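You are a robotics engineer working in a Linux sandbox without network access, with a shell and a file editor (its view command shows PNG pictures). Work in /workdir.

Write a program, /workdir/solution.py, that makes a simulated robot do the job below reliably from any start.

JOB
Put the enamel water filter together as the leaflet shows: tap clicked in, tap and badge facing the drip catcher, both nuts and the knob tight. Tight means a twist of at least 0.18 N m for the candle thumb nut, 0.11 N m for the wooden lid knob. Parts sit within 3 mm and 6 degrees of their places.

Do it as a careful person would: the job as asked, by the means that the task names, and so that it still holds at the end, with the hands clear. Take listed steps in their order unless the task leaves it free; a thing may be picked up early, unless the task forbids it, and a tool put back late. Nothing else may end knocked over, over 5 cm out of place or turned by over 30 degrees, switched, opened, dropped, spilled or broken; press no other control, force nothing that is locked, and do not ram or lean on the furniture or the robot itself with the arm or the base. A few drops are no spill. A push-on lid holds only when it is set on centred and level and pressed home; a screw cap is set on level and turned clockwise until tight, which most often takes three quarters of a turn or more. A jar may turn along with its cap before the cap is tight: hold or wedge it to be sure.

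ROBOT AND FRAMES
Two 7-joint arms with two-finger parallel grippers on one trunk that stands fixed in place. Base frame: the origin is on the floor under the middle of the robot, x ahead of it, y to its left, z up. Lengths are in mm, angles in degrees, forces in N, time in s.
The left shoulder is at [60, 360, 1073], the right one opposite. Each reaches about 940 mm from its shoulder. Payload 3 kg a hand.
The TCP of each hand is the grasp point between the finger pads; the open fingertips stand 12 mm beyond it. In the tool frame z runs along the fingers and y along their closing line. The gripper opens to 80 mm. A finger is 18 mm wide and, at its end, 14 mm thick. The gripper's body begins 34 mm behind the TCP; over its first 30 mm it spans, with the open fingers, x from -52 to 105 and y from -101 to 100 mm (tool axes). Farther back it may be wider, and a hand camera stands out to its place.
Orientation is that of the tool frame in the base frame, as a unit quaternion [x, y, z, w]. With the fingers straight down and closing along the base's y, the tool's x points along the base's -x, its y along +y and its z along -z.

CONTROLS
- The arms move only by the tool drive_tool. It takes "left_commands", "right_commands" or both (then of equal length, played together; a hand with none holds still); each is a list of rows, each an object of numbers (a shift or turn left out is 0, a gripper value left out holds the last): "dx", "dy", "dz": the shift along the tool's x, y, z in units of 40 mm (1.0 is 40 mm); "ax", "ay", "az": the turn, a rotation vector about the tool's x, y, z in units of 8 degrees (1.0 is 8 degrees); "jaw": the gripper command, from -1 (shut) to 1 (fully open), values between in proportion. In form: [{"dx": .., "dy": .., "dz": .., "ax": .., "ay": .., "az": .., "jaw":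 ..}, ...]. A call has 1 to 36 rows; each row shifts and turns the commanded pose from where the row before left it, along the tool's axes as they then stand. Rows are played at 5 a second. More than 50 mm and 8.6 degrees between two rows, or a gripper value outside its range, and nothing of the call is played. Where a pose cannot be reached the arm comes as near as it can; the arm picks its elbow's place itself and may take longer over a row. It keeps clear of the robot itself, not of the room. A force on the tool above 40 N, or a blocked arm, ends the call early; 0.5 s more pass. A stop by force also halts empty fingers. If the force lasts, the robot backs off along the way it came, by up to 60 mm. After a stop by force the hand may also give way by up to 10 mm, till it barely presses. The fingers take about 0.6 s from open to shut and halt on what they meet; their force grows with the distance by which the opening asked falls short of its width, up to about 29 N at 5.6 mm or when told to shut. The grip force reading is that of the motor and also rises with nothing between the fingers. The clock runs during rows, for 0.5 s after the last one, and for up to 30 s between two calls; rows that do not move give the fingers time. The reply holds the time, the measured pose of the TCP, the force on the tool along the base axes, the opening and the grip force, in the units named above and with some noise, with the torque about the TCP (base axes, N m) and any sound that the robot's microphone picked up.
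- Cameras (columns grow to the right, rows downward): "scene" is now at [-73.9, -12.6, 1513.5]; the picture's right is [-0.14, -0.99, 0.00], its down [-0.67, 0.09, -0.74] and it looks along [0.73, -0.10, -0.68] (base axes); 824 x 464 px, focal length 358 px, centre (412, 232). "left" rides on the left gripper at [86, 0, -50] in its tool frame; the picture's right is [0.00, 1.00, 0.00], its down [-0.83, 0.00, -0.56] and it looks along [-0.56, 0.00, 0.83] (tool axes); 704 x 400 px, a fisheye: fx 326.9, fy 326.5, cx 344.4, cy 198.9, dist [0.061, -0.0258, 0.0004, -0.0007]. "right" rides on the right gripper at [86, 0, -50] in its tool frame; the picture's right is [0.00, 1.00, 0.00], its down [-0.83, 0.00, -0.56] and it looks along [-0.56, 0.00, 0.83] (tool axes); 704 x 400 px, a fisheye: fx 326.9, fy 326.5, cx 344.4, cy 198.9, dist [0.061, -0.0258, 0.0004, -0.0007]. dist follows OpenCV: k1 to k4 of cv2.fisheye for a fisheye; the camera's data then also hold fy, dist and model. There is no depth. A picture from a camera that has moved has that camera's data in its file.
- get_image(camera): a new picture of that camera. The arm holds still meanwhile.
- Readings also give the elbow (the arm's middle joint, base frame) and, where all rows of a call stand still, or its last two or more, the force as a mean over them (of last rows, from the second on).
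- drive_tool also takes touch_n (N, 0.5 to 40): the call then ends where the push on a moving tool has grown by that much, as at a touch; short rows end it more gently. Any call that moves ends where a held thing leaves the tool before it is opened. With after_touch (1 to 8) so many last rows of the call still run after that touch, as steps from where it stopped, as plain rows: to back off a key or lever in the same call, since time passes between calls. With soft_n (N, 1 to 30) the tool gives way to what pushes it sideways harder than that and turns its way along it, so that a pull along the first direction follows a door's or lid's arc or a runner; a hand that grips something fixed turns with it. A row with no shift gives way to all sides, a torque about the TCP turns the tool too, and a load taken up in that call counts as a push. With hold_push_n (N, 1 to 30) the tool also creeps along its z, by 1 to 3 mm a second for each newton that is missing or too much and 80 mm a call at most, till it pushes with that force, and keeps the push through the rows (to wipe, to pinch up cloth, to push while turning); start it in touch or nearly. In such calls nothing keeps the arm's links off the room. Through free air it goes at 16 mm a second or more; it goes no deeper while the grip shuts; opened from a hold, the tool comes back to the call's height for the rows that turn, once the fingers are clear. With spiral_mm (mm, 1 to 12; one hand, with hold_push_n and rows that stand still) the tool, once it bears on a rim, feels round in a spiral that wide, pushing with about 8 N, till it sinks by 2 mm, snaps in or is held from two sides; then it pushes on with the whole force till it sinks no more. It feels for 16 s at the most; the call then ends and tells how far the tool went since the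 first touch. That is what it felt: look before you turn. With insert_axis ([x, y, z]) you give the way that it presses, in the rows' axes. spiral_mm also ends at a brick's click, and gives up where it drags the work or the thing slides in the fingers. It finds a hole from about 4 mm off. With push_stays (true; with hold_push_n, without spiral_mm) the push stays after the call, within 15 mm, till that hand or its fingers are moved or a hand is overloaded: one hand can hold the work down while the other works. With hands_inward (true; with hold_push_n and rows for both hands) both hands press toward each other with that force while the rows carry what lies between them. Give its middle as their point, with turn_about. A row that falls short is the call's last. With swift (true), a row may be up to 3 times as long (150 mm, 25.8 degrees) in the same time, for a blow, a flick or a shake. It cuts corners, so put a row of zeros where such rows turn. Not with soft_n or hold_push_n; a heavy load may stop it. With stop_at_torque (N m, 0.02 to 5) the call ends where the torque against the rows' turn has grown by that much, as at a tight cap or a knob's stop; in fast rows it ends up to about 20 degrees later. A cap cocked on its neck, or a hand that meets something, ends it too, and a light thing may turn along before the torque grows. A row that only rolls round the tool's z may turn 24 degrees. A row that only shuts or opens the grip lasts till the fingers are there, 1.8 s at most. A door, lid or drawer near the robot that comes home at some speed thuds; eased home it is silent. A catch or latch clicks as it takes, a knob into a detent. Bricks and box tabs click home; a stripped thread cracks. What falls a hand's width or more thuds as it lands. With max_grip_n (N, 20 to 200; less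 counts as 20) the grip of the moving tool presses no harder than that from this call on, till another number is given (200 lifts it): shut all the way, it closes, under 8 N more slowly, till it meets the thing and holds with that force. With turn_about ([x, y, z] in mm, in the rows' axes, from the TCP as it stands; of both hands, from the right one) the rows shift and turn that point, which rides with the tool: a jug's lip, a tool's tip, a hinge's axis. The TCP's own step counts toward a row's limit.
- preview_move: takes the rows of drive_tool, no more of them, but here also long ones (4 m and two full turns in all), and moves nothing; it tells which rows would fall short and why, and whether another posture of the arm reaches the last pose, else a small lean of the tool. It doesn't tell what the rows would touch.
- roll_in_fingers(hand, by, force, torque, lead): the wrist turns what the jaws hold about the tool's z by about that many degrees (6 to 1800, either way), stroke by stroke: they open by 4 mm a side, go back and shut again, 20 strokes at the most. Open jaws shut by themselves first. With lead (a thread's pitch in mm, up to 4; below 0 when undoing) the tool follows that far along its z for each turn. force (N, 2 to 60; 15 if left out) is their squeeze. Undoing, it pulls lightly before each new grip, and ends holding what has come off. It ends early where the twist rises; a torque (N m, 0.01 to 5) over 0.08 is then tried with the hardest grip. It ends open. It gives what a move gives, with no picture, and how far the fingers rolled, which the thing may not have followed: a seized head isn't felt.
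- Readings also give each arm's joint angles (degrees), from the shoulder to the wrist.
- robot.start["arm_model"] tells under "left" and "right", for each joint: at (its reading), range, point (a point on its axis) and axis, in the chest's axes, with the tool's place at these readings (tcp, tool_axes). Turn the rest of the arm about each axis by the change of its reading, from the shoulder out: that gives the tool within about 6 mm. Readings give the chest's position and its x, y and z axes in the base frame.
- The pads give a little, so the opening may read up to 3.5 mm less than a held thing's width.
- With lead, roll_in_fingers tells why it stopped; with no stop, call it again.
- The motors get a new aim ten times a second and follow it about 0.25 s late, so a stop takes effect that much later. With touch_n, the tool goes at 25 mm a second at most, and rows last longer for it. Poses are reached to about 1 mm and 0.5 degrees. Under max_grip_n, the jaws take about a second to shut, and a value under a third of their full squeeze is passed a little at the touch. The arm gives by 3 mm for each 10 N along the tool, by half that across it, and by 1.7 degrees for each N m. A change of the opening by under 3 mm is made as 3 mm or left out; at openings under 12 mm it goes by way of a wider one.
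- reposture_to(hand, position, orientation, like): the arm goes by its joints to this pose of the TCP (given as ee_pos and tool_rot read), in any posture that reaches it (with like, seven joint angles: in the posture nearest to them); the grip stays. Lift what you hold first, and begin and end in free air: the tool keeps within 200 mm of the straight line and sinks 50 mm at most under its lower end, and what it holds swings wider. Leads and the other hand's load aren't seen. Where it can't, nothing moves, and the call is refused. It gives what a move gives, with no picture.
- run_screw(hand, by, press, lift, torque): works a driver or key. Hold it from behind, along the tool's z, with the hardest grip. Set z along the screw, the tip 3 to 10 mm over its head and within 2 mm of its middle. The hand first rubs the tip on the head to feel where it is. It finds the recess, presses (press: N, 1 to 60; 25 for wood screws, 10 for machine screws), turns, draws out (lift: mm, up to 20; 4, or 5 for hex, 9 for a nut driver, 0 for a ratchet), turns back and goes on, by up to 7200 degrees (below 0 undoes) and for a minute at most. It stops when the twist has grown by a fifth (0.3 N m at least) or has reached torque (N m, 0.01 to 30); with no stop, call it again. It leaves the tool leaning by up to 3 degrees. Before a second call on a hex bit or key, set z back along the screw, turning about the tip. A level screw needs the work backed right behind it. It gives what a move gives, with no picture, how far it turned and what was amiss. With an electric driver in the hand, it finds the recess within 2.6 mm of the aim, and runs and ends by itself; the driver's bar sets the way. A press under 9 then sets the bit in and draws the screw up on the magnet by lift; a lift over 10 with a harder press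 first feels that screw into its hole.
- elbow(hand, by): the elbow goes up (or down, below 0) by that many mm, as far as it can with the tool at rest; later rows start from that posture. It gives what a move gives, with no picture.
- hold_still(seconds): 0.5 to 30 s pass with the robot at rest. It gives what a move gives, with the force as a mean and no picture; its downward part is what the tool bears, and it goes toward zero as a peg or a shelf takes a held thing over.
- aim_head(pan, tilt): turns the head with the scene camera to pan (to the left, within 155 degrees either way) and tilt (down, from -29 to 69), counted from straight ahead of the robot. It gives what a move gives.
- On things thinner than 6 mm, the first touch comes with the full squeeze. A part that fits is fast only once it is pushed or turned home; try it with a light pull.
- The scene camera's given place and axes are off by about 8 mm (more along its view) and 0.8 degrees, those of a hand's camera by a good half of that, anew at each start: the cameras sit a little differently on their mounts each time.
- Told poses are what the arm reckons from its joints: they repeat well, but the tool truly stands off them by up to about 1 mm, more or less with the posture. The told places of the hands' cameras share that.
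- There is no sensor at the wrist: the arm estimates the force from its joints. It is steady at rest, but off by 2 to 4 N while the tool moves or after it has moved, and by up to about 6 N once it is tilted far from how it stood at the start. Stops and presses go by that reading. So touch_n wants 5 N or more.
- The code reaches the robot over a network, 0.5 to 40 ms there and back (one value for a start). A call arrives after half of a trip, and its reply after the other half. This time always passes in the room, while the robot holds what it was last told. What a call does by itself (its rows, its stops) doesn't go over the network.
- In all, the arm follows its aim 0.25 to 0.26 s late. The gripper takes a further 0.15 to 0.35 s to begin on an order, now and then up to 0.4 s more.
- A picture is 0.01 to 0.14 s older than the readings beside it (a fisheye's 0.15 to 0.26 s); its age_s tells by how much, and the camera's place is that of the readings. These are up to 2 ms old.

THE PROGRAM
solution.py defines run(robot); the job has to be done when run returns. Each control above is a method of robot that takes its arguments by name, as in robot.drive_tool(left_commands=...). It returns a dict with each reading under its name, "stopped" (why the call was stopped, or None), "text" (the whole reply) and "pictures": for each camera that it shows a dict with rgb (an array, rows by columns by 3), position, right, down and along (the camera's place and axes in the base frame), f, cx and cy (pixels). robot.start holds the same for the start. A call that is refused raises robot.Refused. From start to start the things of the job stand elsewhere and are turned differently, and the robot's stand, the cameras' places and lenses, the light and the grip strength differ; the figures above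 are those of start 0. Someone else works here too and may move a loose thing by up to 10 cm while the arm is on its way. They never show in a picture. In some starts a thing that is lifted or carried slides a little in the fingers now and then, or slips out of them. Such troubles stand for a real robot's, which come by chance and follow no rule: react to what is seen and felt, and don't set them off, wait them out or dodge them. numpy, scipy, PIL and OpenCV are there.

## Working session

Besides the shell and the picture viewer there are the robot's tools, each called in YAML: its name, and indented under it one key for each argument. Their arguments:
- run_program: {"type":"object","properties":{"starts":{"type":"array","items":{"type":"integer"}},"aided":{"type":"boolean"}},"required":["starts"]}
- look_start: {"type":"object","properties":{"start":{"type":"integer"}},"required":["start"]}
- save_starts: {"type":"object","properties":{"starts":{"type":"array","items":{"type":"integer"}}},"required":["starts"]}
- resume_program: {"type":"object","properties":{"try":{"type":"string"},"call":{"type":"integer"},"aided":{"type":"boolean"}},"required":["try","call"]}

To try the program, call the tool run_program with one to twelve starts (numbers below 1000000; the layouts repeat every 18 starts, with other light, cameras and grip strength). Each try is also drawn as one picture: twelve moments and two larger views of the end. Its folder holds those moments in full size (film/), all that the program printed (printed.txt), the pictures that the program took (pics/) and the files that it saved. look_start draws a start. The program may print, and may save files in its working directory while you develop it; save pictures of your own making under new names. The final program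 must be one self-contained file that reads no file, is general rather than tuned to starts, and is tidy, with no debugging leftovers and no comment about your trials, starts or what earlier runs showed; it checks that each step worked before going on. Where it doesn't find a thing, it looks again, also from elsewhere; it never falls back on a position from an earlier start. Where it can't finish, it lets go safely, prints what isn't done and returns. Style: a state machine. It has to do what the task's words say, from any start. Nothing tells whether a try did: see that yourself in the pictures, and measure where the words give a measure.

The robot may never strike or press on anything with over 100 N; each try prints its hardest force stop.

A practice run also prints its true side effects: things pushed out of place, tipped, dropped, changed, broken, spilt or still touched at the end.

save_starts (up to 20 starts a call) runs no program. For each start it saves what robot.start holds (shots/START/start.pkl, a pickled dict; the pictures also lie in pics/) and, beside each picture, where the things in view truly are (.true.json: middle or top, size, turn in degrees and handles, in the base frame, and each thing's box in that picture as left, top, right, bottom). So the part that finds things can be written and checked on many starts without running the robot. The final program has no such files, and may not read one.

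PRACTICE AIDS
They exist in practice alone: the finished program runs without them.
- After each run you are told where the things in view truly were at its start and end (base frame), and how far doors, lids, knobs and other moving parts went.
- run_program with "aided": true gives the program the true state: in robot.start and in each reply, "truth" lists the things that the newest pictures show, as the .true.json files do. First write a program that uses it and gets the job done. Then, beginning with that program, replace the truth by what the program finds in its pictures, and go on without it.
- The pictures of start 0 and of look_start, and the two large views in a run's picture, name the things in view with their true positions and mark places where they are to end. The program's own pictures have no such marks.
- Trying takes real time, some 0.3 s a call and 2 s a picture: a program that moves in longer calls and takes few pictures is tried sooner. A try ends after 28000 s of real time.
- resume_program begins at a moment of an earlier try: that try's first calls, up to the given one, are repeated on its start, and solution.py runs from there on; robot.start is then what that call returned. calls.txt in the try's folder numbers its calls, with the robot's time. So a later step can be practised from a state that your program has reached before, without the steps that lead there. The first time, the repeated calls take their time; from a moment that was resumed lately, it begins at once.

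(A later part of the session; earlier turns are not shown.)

run_program:
  starts: [19,21,22,23,25,26,27,29,30,31,32]
  aided: true

```text
start 19: the program ran to its end; ended at 37 s after 28 calls; force stops 0; side effects: none; picture: runs/032_start19/film.png
truly, at the start (base frame, mm): oak filter stand middle [769.0, 41.0, 767.0], turned -87.0 degrees; drip catcher middle [574.0, 310.0, 741.0], turned -89.0 degrees; enamel tank middle [818.0, 308.0, 790.0], turned -106.0 degrees; enamel top chamber middle [833.0, -172.0, 790.0], turned -92.0 degrees; candle seal middle [583.0, -61.0, 735.0], turned 13.0 degrees; filter candle middle [738.0, -372.0, 766.0], turned -11.0 degrees; candle seal middle [674.0, -234.0, 735.0], turned -14.0 degrees; filter candle middle [627.0, -134.0, 766.0], turned -55.0 degrees; enamel lid middle [745.0, 581.0, 755.0], turned 152.0 degrees; push-in tap middle [615.0, 412.0, 772.0], turned -104.0 degrees; candle thumb nut middle [585.0, 23.0, 737.0], turned -75.0 degrees; candle thumb nut middle [635.0, -373.0, 737.0], turned 100.0 degrees; wooden lid knob middle [866.0, -330.0, 741.0], turned 96.0 degrees; tap rest middle [607.0, 414.0, 742.0], turned -104.0 degrees
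truly, at the end (base frame, mm): oak filter stand middle [769.0, 41.0, 767.0], turned -87.0 degrees; drip catcher middle [574.0, 310.0, 741.0], turned -89.0 degrees; enamel tank middle [818.0, 308.0, 790.0], turned -106.0 degrees; enamel top chamber middle [833.0, -172.0, 790.0], turned -92.0 degrees; candle seal middle [583.0, -61.0, 735.0], turned 13.0 degrees; filter candle middle [738.0, -372.0, 766.0], turned -11.0 degrees; candle seal middle [674.0, -234.0, 735.0], turned -14.0 degrees; filter candle middle [627.0, -134.0, 766.0], turned -55.0 degrees; enamel lid middle [745.0, 581.0, 755.0], turned 152.0 degrees; push-in tap middle [615.0, 412.0, 772.0], turned -104.0 degrees; candle thumb nut middle [585.0, 23.0, 737.0], turned -75.0 degrees; candle thumb nut middle [635.0, -373.0, 737.0], turned 100.0 degrees; wooden lid knob middle [866.0, -330.0, 741.0], turned 96.0 degrees; tap rest middle [607.0, 414.0, 742.0], turned -104.0 degrees

start 21: the program ran to its end; ended at 38 s after 28 calls; force stops 0; side effects: none; picture: runs/032_start21/film.png
truly, at the start (base frame, mm): oak filter stand middle [749.0, -21.0, 767.0], turned -86.0 degrees; drip catcher middle [644.0, 161.0, 741.0], turned -108.0 degrees; enamel tank middle [867.0, 218.0, 790.0], turned -79.0 degrees; enamel top chamber middle [886.0, -240.0, 790.0], turned -1.0 degrees; candle seal middle [680.0, -347.0, 735.0], turned 58.0 degrees; filter candle middle [733.0, -210.0, 766.0], turned -129.0 degrees; candle seal middle [753.0, -481.0, 735.0], turned 164.0 degrees; filter candle middle [592.0, -249.0, 766.0], turned 36.0 degrees; enamel lid middle [799.0, 433.0, 755.0], turned 178.0 degrees; push-in tap middle [682.0, 292.0, 772.0], turned -95.0 degrees; candle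 thumb nut middle [619.0, -171.0, 737.0], turned -117.0 degrees; candle thumb nut middle [626.0, -448.0, 737.0], turned 77.0 degrees; wooden lid knob middle [755.0, -311.0, 741.0], turned 12.0 degrees
truly, at the end (base frame, mm): oak filter stand middle [749.0, -21.0, 767.0], turned -86.0 degrees; drip catcher middle [644.0, 161.0, 741.0], turned -108.0 degrees; enamel tank middle [867.0, 218.0, 790.0], turned -79.0 degrees; enamel top chamber middle [886.0, -240.0, 790.0], turned -1.0 degrees; candle seal middle [680.0, -347.0, 735.0], turned 58.0 degrees; filter candle middle [733.0, -210.0, 766.0], turned -129.0 degrees; candle seal middle [753.0, -481.0, 735.0], turned 164.0 degrees; filter candle middle [592.0, -249.0, 766.0], turned 36.0 degrees; enamel lid middle [799.0, 433.0, 755.0], turned 178.0 degrees; push-in tap middle [682.0, 292.0, 772.0], turned -95.0 degrees; candle thumb nut middle [619.0, -171.0, 737.0], turned -117.0 degrees; candle thumb nut middle [626.0, -448.0, 737.0], turned 77.0 degrees; wooden lid knob middle [755.0, -311.0, 741.0], turned 12.0 degrees; tap rest middle [674.0, 293.0, 742.0], turned -95.0 degrees; bean packet middle [728.0, 740.0, 750.0], turned -6.0 degrees

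start 22: the program ran to its end; ended at 38 s after 28 calls; force stops 0; side effects: none; picture: runs/032_start22/film.png
truly, at the start (base frame, mm): oak filter stand middle [776.0, -110.0, 767.0], turned -90.0 degrees; drip catcher middle [625.0, 61.0, 741.0], turned 67.0 degrees; enamel tank middle [876.0, 120.0, 790.0], turned -103.0 degrees; enamel top chamber middle [875.0, -346.0, 790.0], turned -160.0 degrees; candle seal middle [596.0, -253.0, 735.0], turned 95.0 degrees; filter candle middle [655.0, -370.0, 766.0], turned -133.0 degrees; candle seal middle [841.0, -493.0, 735.0], turned -144.0 degrees; filter candle middle [691.0, -502.0, 766.0], turned 140.0 degrees; enamel lid middle [722.0, 355.0, 755.0], turned -79.0 degrees; push-in tap middle [607.0, 177.0, 772.0], turned -112.0 degrees; candle thumb nut middle [591.0, -189.0, 737.0], turned 30.0 degrees; candle thumb nut middle [573.0, -468.0, 737.0], turned -126.0 degrees; wooden lid knob middle [613.0, -611.0, 741.0], turned -79.0 degrees; tap rest middle [600.0, 180.0, 742.0], turned -112.0 degrees
truly, at the end (base frame, mm): oak filter stand middle [776.0, -110.0, 767.0], turned -90.0 degrees; drip catcher middle [625.0, 61.0, 741.0], turned 67.0 degrees; enamel tank middle [876.0, 120.0, 790.0], turned -103.0 degrees; enamel top chamber middle [875.0, -346.0, 790.0], turned -160.0 degrees; candle seal middle [596.0, -253.0, 735.0], turned 95.0 degrees; filter candle middle [655.0, -370.0, 766.0], turned -133.0 degrees; candle seal middle [841.0, -493.0, 735.0], turned -144.0 degrees; filter candle middle [691.0, -502.0, 766.0], turned 140.0 degrees; enamel lid middle [722.0, 355.0, 755.0], turned -79.0 degrees; push-in tap middle [607.0, 177.0, 772.0], turned -112.0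 degrees; candle thumb nut middle [591.0, -189.0, 737.0], turned 30.0 degrees; candle thumb nut middle [573.0, -468.0, 737.0], turned -126.0 degrees; wooden lid knob middle [613.0, -611.0, 741.0], turned -79.0 degrees; bean packet middle [728.0, 640.0, 750.0], turned -6.0 degrees
truly, parts that move: yellow mailer right inner wall turns from 90 (shut) to 0 (open) degrees: 0 at the start, 0 to 0 on the way, 0 at the end

start 23: the program ran to its end; ended at 39 s after 28 calls; force stops 0; side effects: none; picture: runs/032_start23/film.png
truly, at the start (base frame, mm): oak filter stand middle [776.0, 90.0, 767.0], turned -90.0 degrees; drip catcher middle [608.0, 270.0, 741.0], turned 20.0 degrees; enamel tank middle [803.0, 307.0, 790.0], turned -92.0 degrees; enamel top chamber middle [889.0, -171.0, 790.0], turned -21.0 degrees; candle seal middle [651.0, -84.0, 735.0], turned -33.0 degrees; filter candle middle [582.0, -45.0, 766.0], turned -119.0 degrees; candle seal middle [583.0, 157.0, 735.0], turned 59.0 degrees; filter candle middle [628.0, -154.0, 766.0], turned -41.0 degrees; enamel lid middle [801.0, 549.0, 755.0], turned -135.0 degrees; push-in tap middle [624.0, 451.0, 772.0], turned -92.0 degrees; candle thumb nut middle [728.0, -194.0, 737.0], turned 9.0 degrees; candle thumb nut middle [617.0, -340.0, 737.0], turned -172.0 degrees; wooden lid knob middle [691.0, -311.0, 741.0], turned 60.0 degrees; tap rest middle [616.0, 451.0, 742.0], turned -92.0 degrees
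truly, at the end (base frame, mm): oak filter stand middle [776.0, 90.0, 767.0], turned -90.0 degrees; drip catcher middle [608.0, 270.0, 741.0], turned 20.0 degrees; enamel tank middle [803.0, 307.0, 790.0], turned -92.0 degrees; enamel top chamber middle [889.0, -171.0, 790.0], turned -21.0 degrees; candle seal middle [651.0, -84.0, 735.0], turned -33.0 degrees; filter candle middle [582.0, -45.0, 766.0], turned -119.0 degrees; candle seal middle [583.0, 157.0, 735.0], turned 59.0 degrees; filter candle middle [628.0, -154.0, 766.0], turned -41.0 degrees; enamel lid middle [801.0, 549.0, 755.0], turned -135.0 degrees; push-in tap middle [624.0, 451.0, 772.0], turned -92.0 degrees; candle thumb nut middle [728.0, -194.0, 737.0], turned 9.0 degrees; candle thumb nut middle [617.0, -340.0, 737.0], turned -172.0 degrees; wooden lid knob middle [691.0, -311.0, 741.0], turned 60.0 degrees; tap rest middle [616.0, 451.0, 742.0], turned -92.0 degrees

start 25: the program ran to its end; ended at 38 s after 28 calls; force stops 0; side effects: none; picture: runs/032_start25/film.png
truly, at the start (base frame, mm): oak filter stand middle [820.0, 33.0, 767.0], turned -94.0 degrees; drip catcher middle [687.0, 280.0, 741.0], turned -136.0 degrees; enamel tank middle [839.0, 280.0, 790.0], turned -91.0 degrees; enamel top chamber middle [816.0, -210.0, 790.0], turned -87.0 degrees; candle seal middle [571.0, -114.0, 735.0], turned 109.0 degrees; filter candle middle [654.0, -122.0, 766.0], turned -153.0 degrees; candle seal middle [854.0, -342.0, 735.0], turned -156.0 degrees; filter candle middle [648.0, -346.0, 766.0], turned 51.0 degrees; enamel lid middle [824.0, 542.0, 755.0], turned -45.0 degrees; push-in tap middle [695.0, 371.0, 772.0], turned -81.0 degrees; candle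 thumb nut middle [628.0, 8.0, 737.0], turned -14.0 degrees; candle thumb nut middle [648.0, -280.0, 737.0], turned -67.0 degrees; wooden lid knob middle [665.0, -412.0, 741.0], turned 74.0 degrees; tap rest middle [687.0, 370.0, 742.0], turned -81.0 degrees
truly, at the end (base frame, mm): oak filter stand middle [820.0, 33.0, 767.0], turned -94.0 degrees; drip catcher middle [687.0, 280.0, 741.0], turned -136.0 degrees; enamel tank middle [839.0, 280.0, 790.0], turned -91.0 degrees; enamel top chamber middle [816.0, -210.0, 790.0], turned -87.0 degrees; candle seal middle [571.0, -114.0, 735.0], turned 109.0 degrees; filter candle middle [654.0, -122.0, 766.0], turned -153.0 degrees; candle seal middle [854.0, -342.0, 735.0], turned -156.0 degrees; filter candle middle [648.0, -346.0, 766.0], turned 51.0 degrees; enamel lid middle [824.0, 542.0, 755.0], turned -45.0 degrees; push-in tap middle [695.0, 371.0, 772.0], turned -81.0 degrees; candle thumb nut middle [628.0, 8.0, 737.0], turned -14.0 degrees; candle thumb nut middle [648.0, -280.0, 737.0], turned -67.0 degrees; wooden lid knob middle [665.0, -412.0, 741.0], turned 74.0 degrees; tap rest middle [687.0, 370.0, 742.0], turned -81.0 degrees

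start 26: the program ran to its end; ended at 38 s after 28 calls; force stops 0; side effects: none; picture: runs/032_start26/film.png
truly, at the start (base frame, mm): oak filter stand middle [839.0, -13.0, 767.0], turned -89.0 degrees; drip catcher middle [606.0, 187.0, 741.0], turned 172.0 degrees; enamel tank middle [774.0, 247.0, 790.0], turned -88.0 degrees; enamel top chamber middle [823.0, -265.0, 790.0], turned 14.0 degrees; candle seal middle [612.0, 67.0, 735.0], turned 45.0 degrees; filter candle middle [575.0, -214.0, 766.0], turned -79.0 degrees; candle seal middle [677.0, -346.0, 735.0], turned -164.0 degrees; filter candle middle [762.0, -420.0, 766.0], turned 123.0 degrees; enamel lid middle [795.0, 502.0, 755.0], turned 156.0 degrees; push-in tap middle [615.0, 327.0, 772.0], turned -55.0 degrees; candle thumb nut middle [570.0, -293.0, 737.0], turned 125.0 degrees; candle thumb nut middle [774.0, -519.0, 737.0], turned -26.0 degrees; wooden lid knob middle [612.0, -123.0, 741.0], turned -91.0 degrees; tap rest middle [609.0, 322.0, 742.0], turned -55.0 degrees
truly, at the end (base frame, mm): oak filter stand middle [839.0, -13.0, 767.0], turned -89.0 degrees; drip catcher middle [606.0, 187.0, 741.0], turned 172.0 degrees; enamel tank middle [774.0, 247.0, 790.0], turned -88.0 degrees; enamel top chamber middle [823.0, -265.0, 790.0], turned 14.0 degrees; candle seal middle [612.0, 67.0, 735.0], turned 45.0 degrees; filter candle middle [575.0, -214.0, 766.0], turned -79.0 degrees; candle seal middle [677.0, -346.0, 735.0], turned -164.0 degrees; filter candle middle [762.0, -420.0, 766.0], turned 123.0 degrees; enamel lid middle [795.0, 502.0, 755.0], turned 156.0 degrees; push-in tap middle [615.0, 327.0, 772.0], turned -55.0 degrees; candle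 thumb nut middle [570.0, -293.0, 737.0], turned 125.0 degrees; candle thumb nut middle [774.0, -519.0, 737.0], turned -26.0 degrees; wooden lid knob middle [612.0, -123.0, 741.0], turned -91.0 degrees; tap rest middle [609.0, 322.0, 742.0], turned -55.0 degrees; bean packet middle [728.0, 740.0, 750.0], turned -6.0 degrees

start 27: the program ran to its end; ended at 38 s after 28 calls; force stops 0; side effects: none; picture: runs/032_start27/film.png
truly, at the start (base frame, mm): oak filter stand middle [789.0, 26.0, 767.0], turned -87.0 degrees; drip catcher middle [655.0, 213.0, 741.0], turned 94.0 degrees; enamel tank middle [839.0, 309.0, 790.0], turned -84.0 degrees; enamel top chamber middle [838.0, -227.0, 790.0], turned -89.0 degrees; candle seal middle [586.0, -8.0, 735.0], turned -139.0 degrees; filter candle middle [662.0, -444.0, 766.0], turned 154.0 degrees; candle seal middle [646.0, -130.0, 735.0], turned 10.0 degrees; filter candle middle [814.0, -369.0, 766.0], turned -21.0 degrees; enamel lid middle [715.0, 551.0, 755.0], turned 62.0 degrees; push-in tap middle [645.0, 323.0, 772.0], turned -112.0 degrees; candle thumb nut middle [688.0, -184.0, 737.0], turned 60.0 degrees; candle thumb nut middle [558.0, 110.0, 737.0], turned 139.0 degrees; wooden lid knob middle [633.0, -294.0, 741.0], turned -173.0 degrees; tap rest middle [638.0, 326.0, 742.0], turned -112.0 degrees
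truly, at the end (base frame, mm): oak filter stand middle [789.0, 26.0, 767.0], turned -87.0 degrees; drip catcher middle [655.0, 213.0, 741.0], turned 94.0 degrees; enamel tank middle [839.0, 309.0, 790.0], turned -84.0 degrees; enamel top chamber middle [838.0, -227.0, 790.0], turned -89.0 degrees; candle seal middle [586.0, -8.0, 735.0], turned -139.0 degrees; filter candle middle [662.0, -444.0, 766.0], turned 154.0 degrees; candle seal middle [646.0, -130.0, 735.0], turned 10.0 degrees; filter candle middle [814.0, -369.0, 766.0], turned -21.0 degrees; enamel lid middle [715.0, 551.0, 755.0], turned 62.0 degrees; push-in tap middle [645.0, 323.0, 772.0], turned -112.0 degrees; candle thumb nut middle [688.0, -184.0, 737.0], turned 60.0 degrees; candle thumb nut middle [558.0, 110.0, 737.0], turned 139.0 degrees; wooden lid knob middle [633.0, -294.0, 741.0], turned -173.0 degrees; tap rest middle [638.0, 326.0, 742.0], turned -112.0 degrees

start 29: the program ran to its end; ended at 37 s after 28 calls; force stops 0; side effects: none; picture: runs/032_start29/film.png
truly, at the start (base frame, mm): oak filter stand middle [816.0, -42.0, 767.0], turned -96.0 degrees; drip catcher middle [648.0, 145.0, 741.0], turned -170.0 degrees; enamel tank middle [844.0, 239.0, 790.0], turned -81.0 degrees; enamel top chamber middle [849.0, -312.0, 790.0], turned -128.0 degrees; candle seal middle [590.0, 3.0, 735.0], turned 174.0 degrees; filter candle middle [669.0, -394.0, 766.0], turned 65.0 degrees; candle seal middle [625.0, -135.0, 735.0], turned 73.0 degrees; filter candle middle [729.0, -510.0, 766.0], turned 52.0 degrees; enamel lid middle [810.0, 511.0, 755.0], turned -9.0 degrees; push-in tap middle [603.0, 341.0, 772.0], turned -112.0 degrees; candle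 thumb nut middle [694.0, -284.0, 737.0], turned 0.0 degrees; candle thumb nut middle [592.0, -208.0, 737.0], turned -1.0 degrees; wooden lid knob middle [606.0, -293.0, 741.0], turned -63.0 degrees; tap rest middle [595.0, 344.0, 742.0], turned -112.0 degrees
truly, at the end (base frame, mm): oak filter stand middle [816.0, -42.0, 767.0], turned -96.0 degrees; drip catcher middle [648.0, 145.0, 741.0], turned -170.0 degrees; enamel tank middle [844.0, 239.0, 790.0], turned -81.0 degrees; enamel top chamber middle [849.0, -312.0, 790.0], turned -128.0 degrees; candle seal middle [590.0, 3.0, 735.0], turned 174.0 degrees; filter candle middle [669.0, -394.0, 766.0], turned 65.0 degrees; candle seal middle [625.0, -135.0, 735.0], turned 73.0 degrees; filter candle middle [729.0, -510.0, 766.0], turned 52.0 degrees; enamel lid middle [810.0, 511.0, 755.0], turned -9.0 degrees; push-in tap middle [603.0, 341.0, 772.0], turned -112.0 degrees; candle thumb nut middle [694.0, -284.0, 737.0], turned 0.0 degrees; candle thumb nut middle [592.0, -208.0, 737.0], turned -1.0 degrees; wooden lid knob middle [606.0, -293.0, 741.0], turned -63.0 degrees; tap rest middle [595.0, 344.0, 742.0], turned -112.0 degrees; bean packet middle [728.0, 740.0, 750.0], turned -6.0 degrees

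start 30: the program ran to its end; ended at 38 s after 28 calls; force stops 0; side effects: none; picture: runs/032_start30/film.png
truly, at the start (base frame, mm): oak filter stand middle [775.0, 77.0, 767.0], turned -92.0 degrees; drip catcher middle [672.0, 333.0, 741.0], turned -71.0 degrees; enamel tank middle [839.0, 308.0, 790.0], turned -71.0 degrees; enamel top chamber middle [914.0, -175.0, 790.0], turned 27.0 degrees; candle seal middle [662.0, -77.0, 735.0], turned -28.0 degrees; filter candle middle [595.0, -345.0, 766.0], turned -76.0 degrees; candle seal middle [780.0, -349.0, 735.0], turned -176.0 degrees; filter candle middle [715.0, -144.0, 766.0], turned -140.0 degrees; enamel lid middle [770.0, 559.0, 755.0], turned 103.0 degrees; push-in tap middle [614.0, 437.0, 772.0], turned -55.0 degrees; candle thumb nut middle [593.0, -58.0, 737.0], turned 168.0 degrees; candle thumb nut middle [596.0, -121.0, 737.0], turned 144.0 degrees; wooden lid knob middle [660.0, -297.0, 741.0], turned 63.0 degrees; tap rest middle [608.0, 432.0, 742.0], turned -55.0 degrees
truly, at the end (base frame, mm): oak filter stand middle [775.0, 77.0, 767.0], turned -92.0 degrees; drip catcher middle [672.0, 333.0, 741.0], turned -71.0 degrees; enamel tank middle [839.0, 308.0, 790.0], turned -71.0 degrees; enamel top chamber middle [914.0, -175.0, 790.0], turned 27.0 degrees; candle seal middle [662.0, -77.0, 735.0], turned -28.0 degrees; filter candle middle [595.0, -345.0, 766.0], turned -76.0 degrees; candle seal middle [780.0, -349.0, 735.0], turned -176.0 degrees; filter candle middle [715.0, -144.0, 766.0], turned -140.0 degrees; enamel lid middle [770.0, 559.0, 755.0], turned 103.0 degrees; push-in tap middle [614.0, 437.0, 772.0], turned -55.0 degrees; candle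 thumb nut middle [593.0, -58.0, 737.0], turned 168.0 degrees; candle thumb nut middle [596.0, -121.0, 737.0], turned 144.0 degrees; wooden lid knob middle [660.0, -297.0, 741.0], turned 63.0 degrees; tap rest middle [608.0, 432.0, 742.0], turned -55.0 degrees

start 31: the program ran to its end; ended at 38 s after 28 calls; force stops 0; side effects: none; picture: runs/032_start31/film.png
truly, at the start (base frame, mm): oak filter stand middle [763.0, -54.0, 767.0], turned -90.0 degrees; drip catcher middle [597.0, 178.0, 741.0], turned 100.0 degrees; enamel tank middle [798.0, 165.0, 790.0], turned -90.0 degrees; enamel top chamber middle [809.0, -301.0, 790.0], turned -89.0 degrees; candle seal middle [624.0, 90.0, 735.0], turned -140.0 degrees; filter candle middle [612.0, -533.0, 766.0], turned 85.0 degrees; candle seal middle [567.0, -208.0, 735.0], turned 114.0 degrees; filter candle middle [738.0, -440.0, 766.0], turned 164.0 degrees; enamel lid middle [820.0, 420.0, 755.0], turned 66.0 degrees; push-in tap middle [609.0, 280.0, 772.0], turned -73.0 degrees; candle thumb nut middle [575.0, -86.0, 737.0], turned 136.0 degrees; candle thumb nut middle [777.0, -520.0, 737.0], turned 43.0 degrees; wooden lid knob middle [670.0, -386.0, 741.0], turned -99.0 degrees; tap rest middle [601.0, 277.0, 742.0], turned -73.0 degrees
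truly, at the end (base frame, mm): oak filter stand middle [763.0, -54.0, 767.0], turned -90.0 degrees; drip catcher middle [597.0, 178.0, 741.0], turned 100.0 degrees; enamel tank middle [798.0, 165.0, 790.0], turned -90.0 degrees; enamel top chamber middle [809.0, -301.0, 790.0], turned -89.0 degrees; candle seal middle [624.0, 90.0, 735.0], turned -140.0 degrees; filter candle middle [612.0, -533.0, 766.0], turned 85.0 degrees; candle seal middle [567.0, -208.0, 735.0], turned 114.0 degrees; filter candle middle [738.0, -440.0, 766.0], turned 164.0 degrees; enamel lid middle [820.0, 420.0, 755.0], turned 66.0 degrees; push-in tap middle [609.0, 280.0, 772.0], turned -73.0 degrees; candle thumb nut middle [575.0, -86.0, 737.0], turned 136.0 degrees; candle thumb nut middle [777.0, -520.0, 737.0], turned 43.0 degrees; wooden lid knob middle [670.0, -386.0, 741.0], turned -99.0 degrees; tap rest middle [601.0, 277.0, 742.0], turned -73.0 degrees; bean packet middle [728.0, 690.0, 750.0], turned -6.0 degrees
truly, parts that move: yellow mailer right inner wall turns from 90 (shut) to 0 (open) degrees: 0 at the start, 0 to 0 on the way, 0 at the end

start 32: the program ran to its end; ended at 38 s after 28 calls; force stops 0; side effects: none; picture: runs/032_start32/film.png
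truly, at the start (base frame, mm): oak filter stand middle [784.0, -18.0, 767.0], turned -85.0 degrees; drip catcher middle [626.0, 234.0, 741.0], turned 122.0 degrees; enamel tank middle [833.0, 204.0, 790.0], turned -88.0 degrees; enamel top chamber middle [794.0, -270.0, 790.0], turned -93.0 degrees; candle seal middle [648.0, -409.0, 735.0], turned 20.0 degrees; filter candle middle [651.0, -171.0, 766.0], turned -169.0 degrees; candle seal middle [550.0, -372.0, 735.0], turned -60.0 degrees; filter candle middle [790.0, -429.0, 766.0], turned 26.0 degrees; enamel lid middle [828.0, 454.0, 755.0], turned -140.0 degrees; push-in tap middle [640.0, 366.0, 772.0], turned -103.0 degrees; candle thumb nut middle [651.0, -336.0, 737.0], turned -140.0 degrees; candle thumb nut middle [670.0, -533.0, 737.0], turned -129.0 degrees; wooden lid knob middle [622.0, -246.0, 741.0], turned -127.0 degrees; tap rest middle [632.0, 368.0, 742.0], turned -103.0 degrees
truly, at the end (base frame, mm): oak filter stand middle [784.0, -18.0, 767.0], turned -85.0 degrees; drip catcher middle [626.0, 234.0, 741.0], turned 122.0 degrees; enamel tank middle [833.0, 204.0, 790.0], turned -88.0 degrees; enamel top chamber middle [794.0, -270.0, 790.0], turned -93.0 degrees; candle seal middle [648.0, -409.0, 735.0], turned 20.0 degrees; filter candle middle [651.0, -171.0, 766.0], turned -169.0 degrees; candle seal middle [550.0, -372.0, 735.0], turned -60.0 degrees; filter candle middle [790.0, -429.0, 766.0], turned 26.0 degrees; enamel lid middle [828.0, 454.0, 755.0], turned -140.0 degrees; push-in tap middle [640.0, 366.0, 772.0], turned -103.0 degrees; candle thumb nut middle [651.0, -336.0, 737.0], turned -140.0 degrees; candle thumb nut middle [670.0, -533.0, 737.0], turned -129.0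 degrees; wooden lid knob middle [622.0, -246.0, 741.0], turned -127.0 degrees; tap rest middle [632.0, 368.0, 742.0], turned -103.0 degrees; bean packet middle [728.0, 740.0, 750.0], turned -6.0 degrees
```

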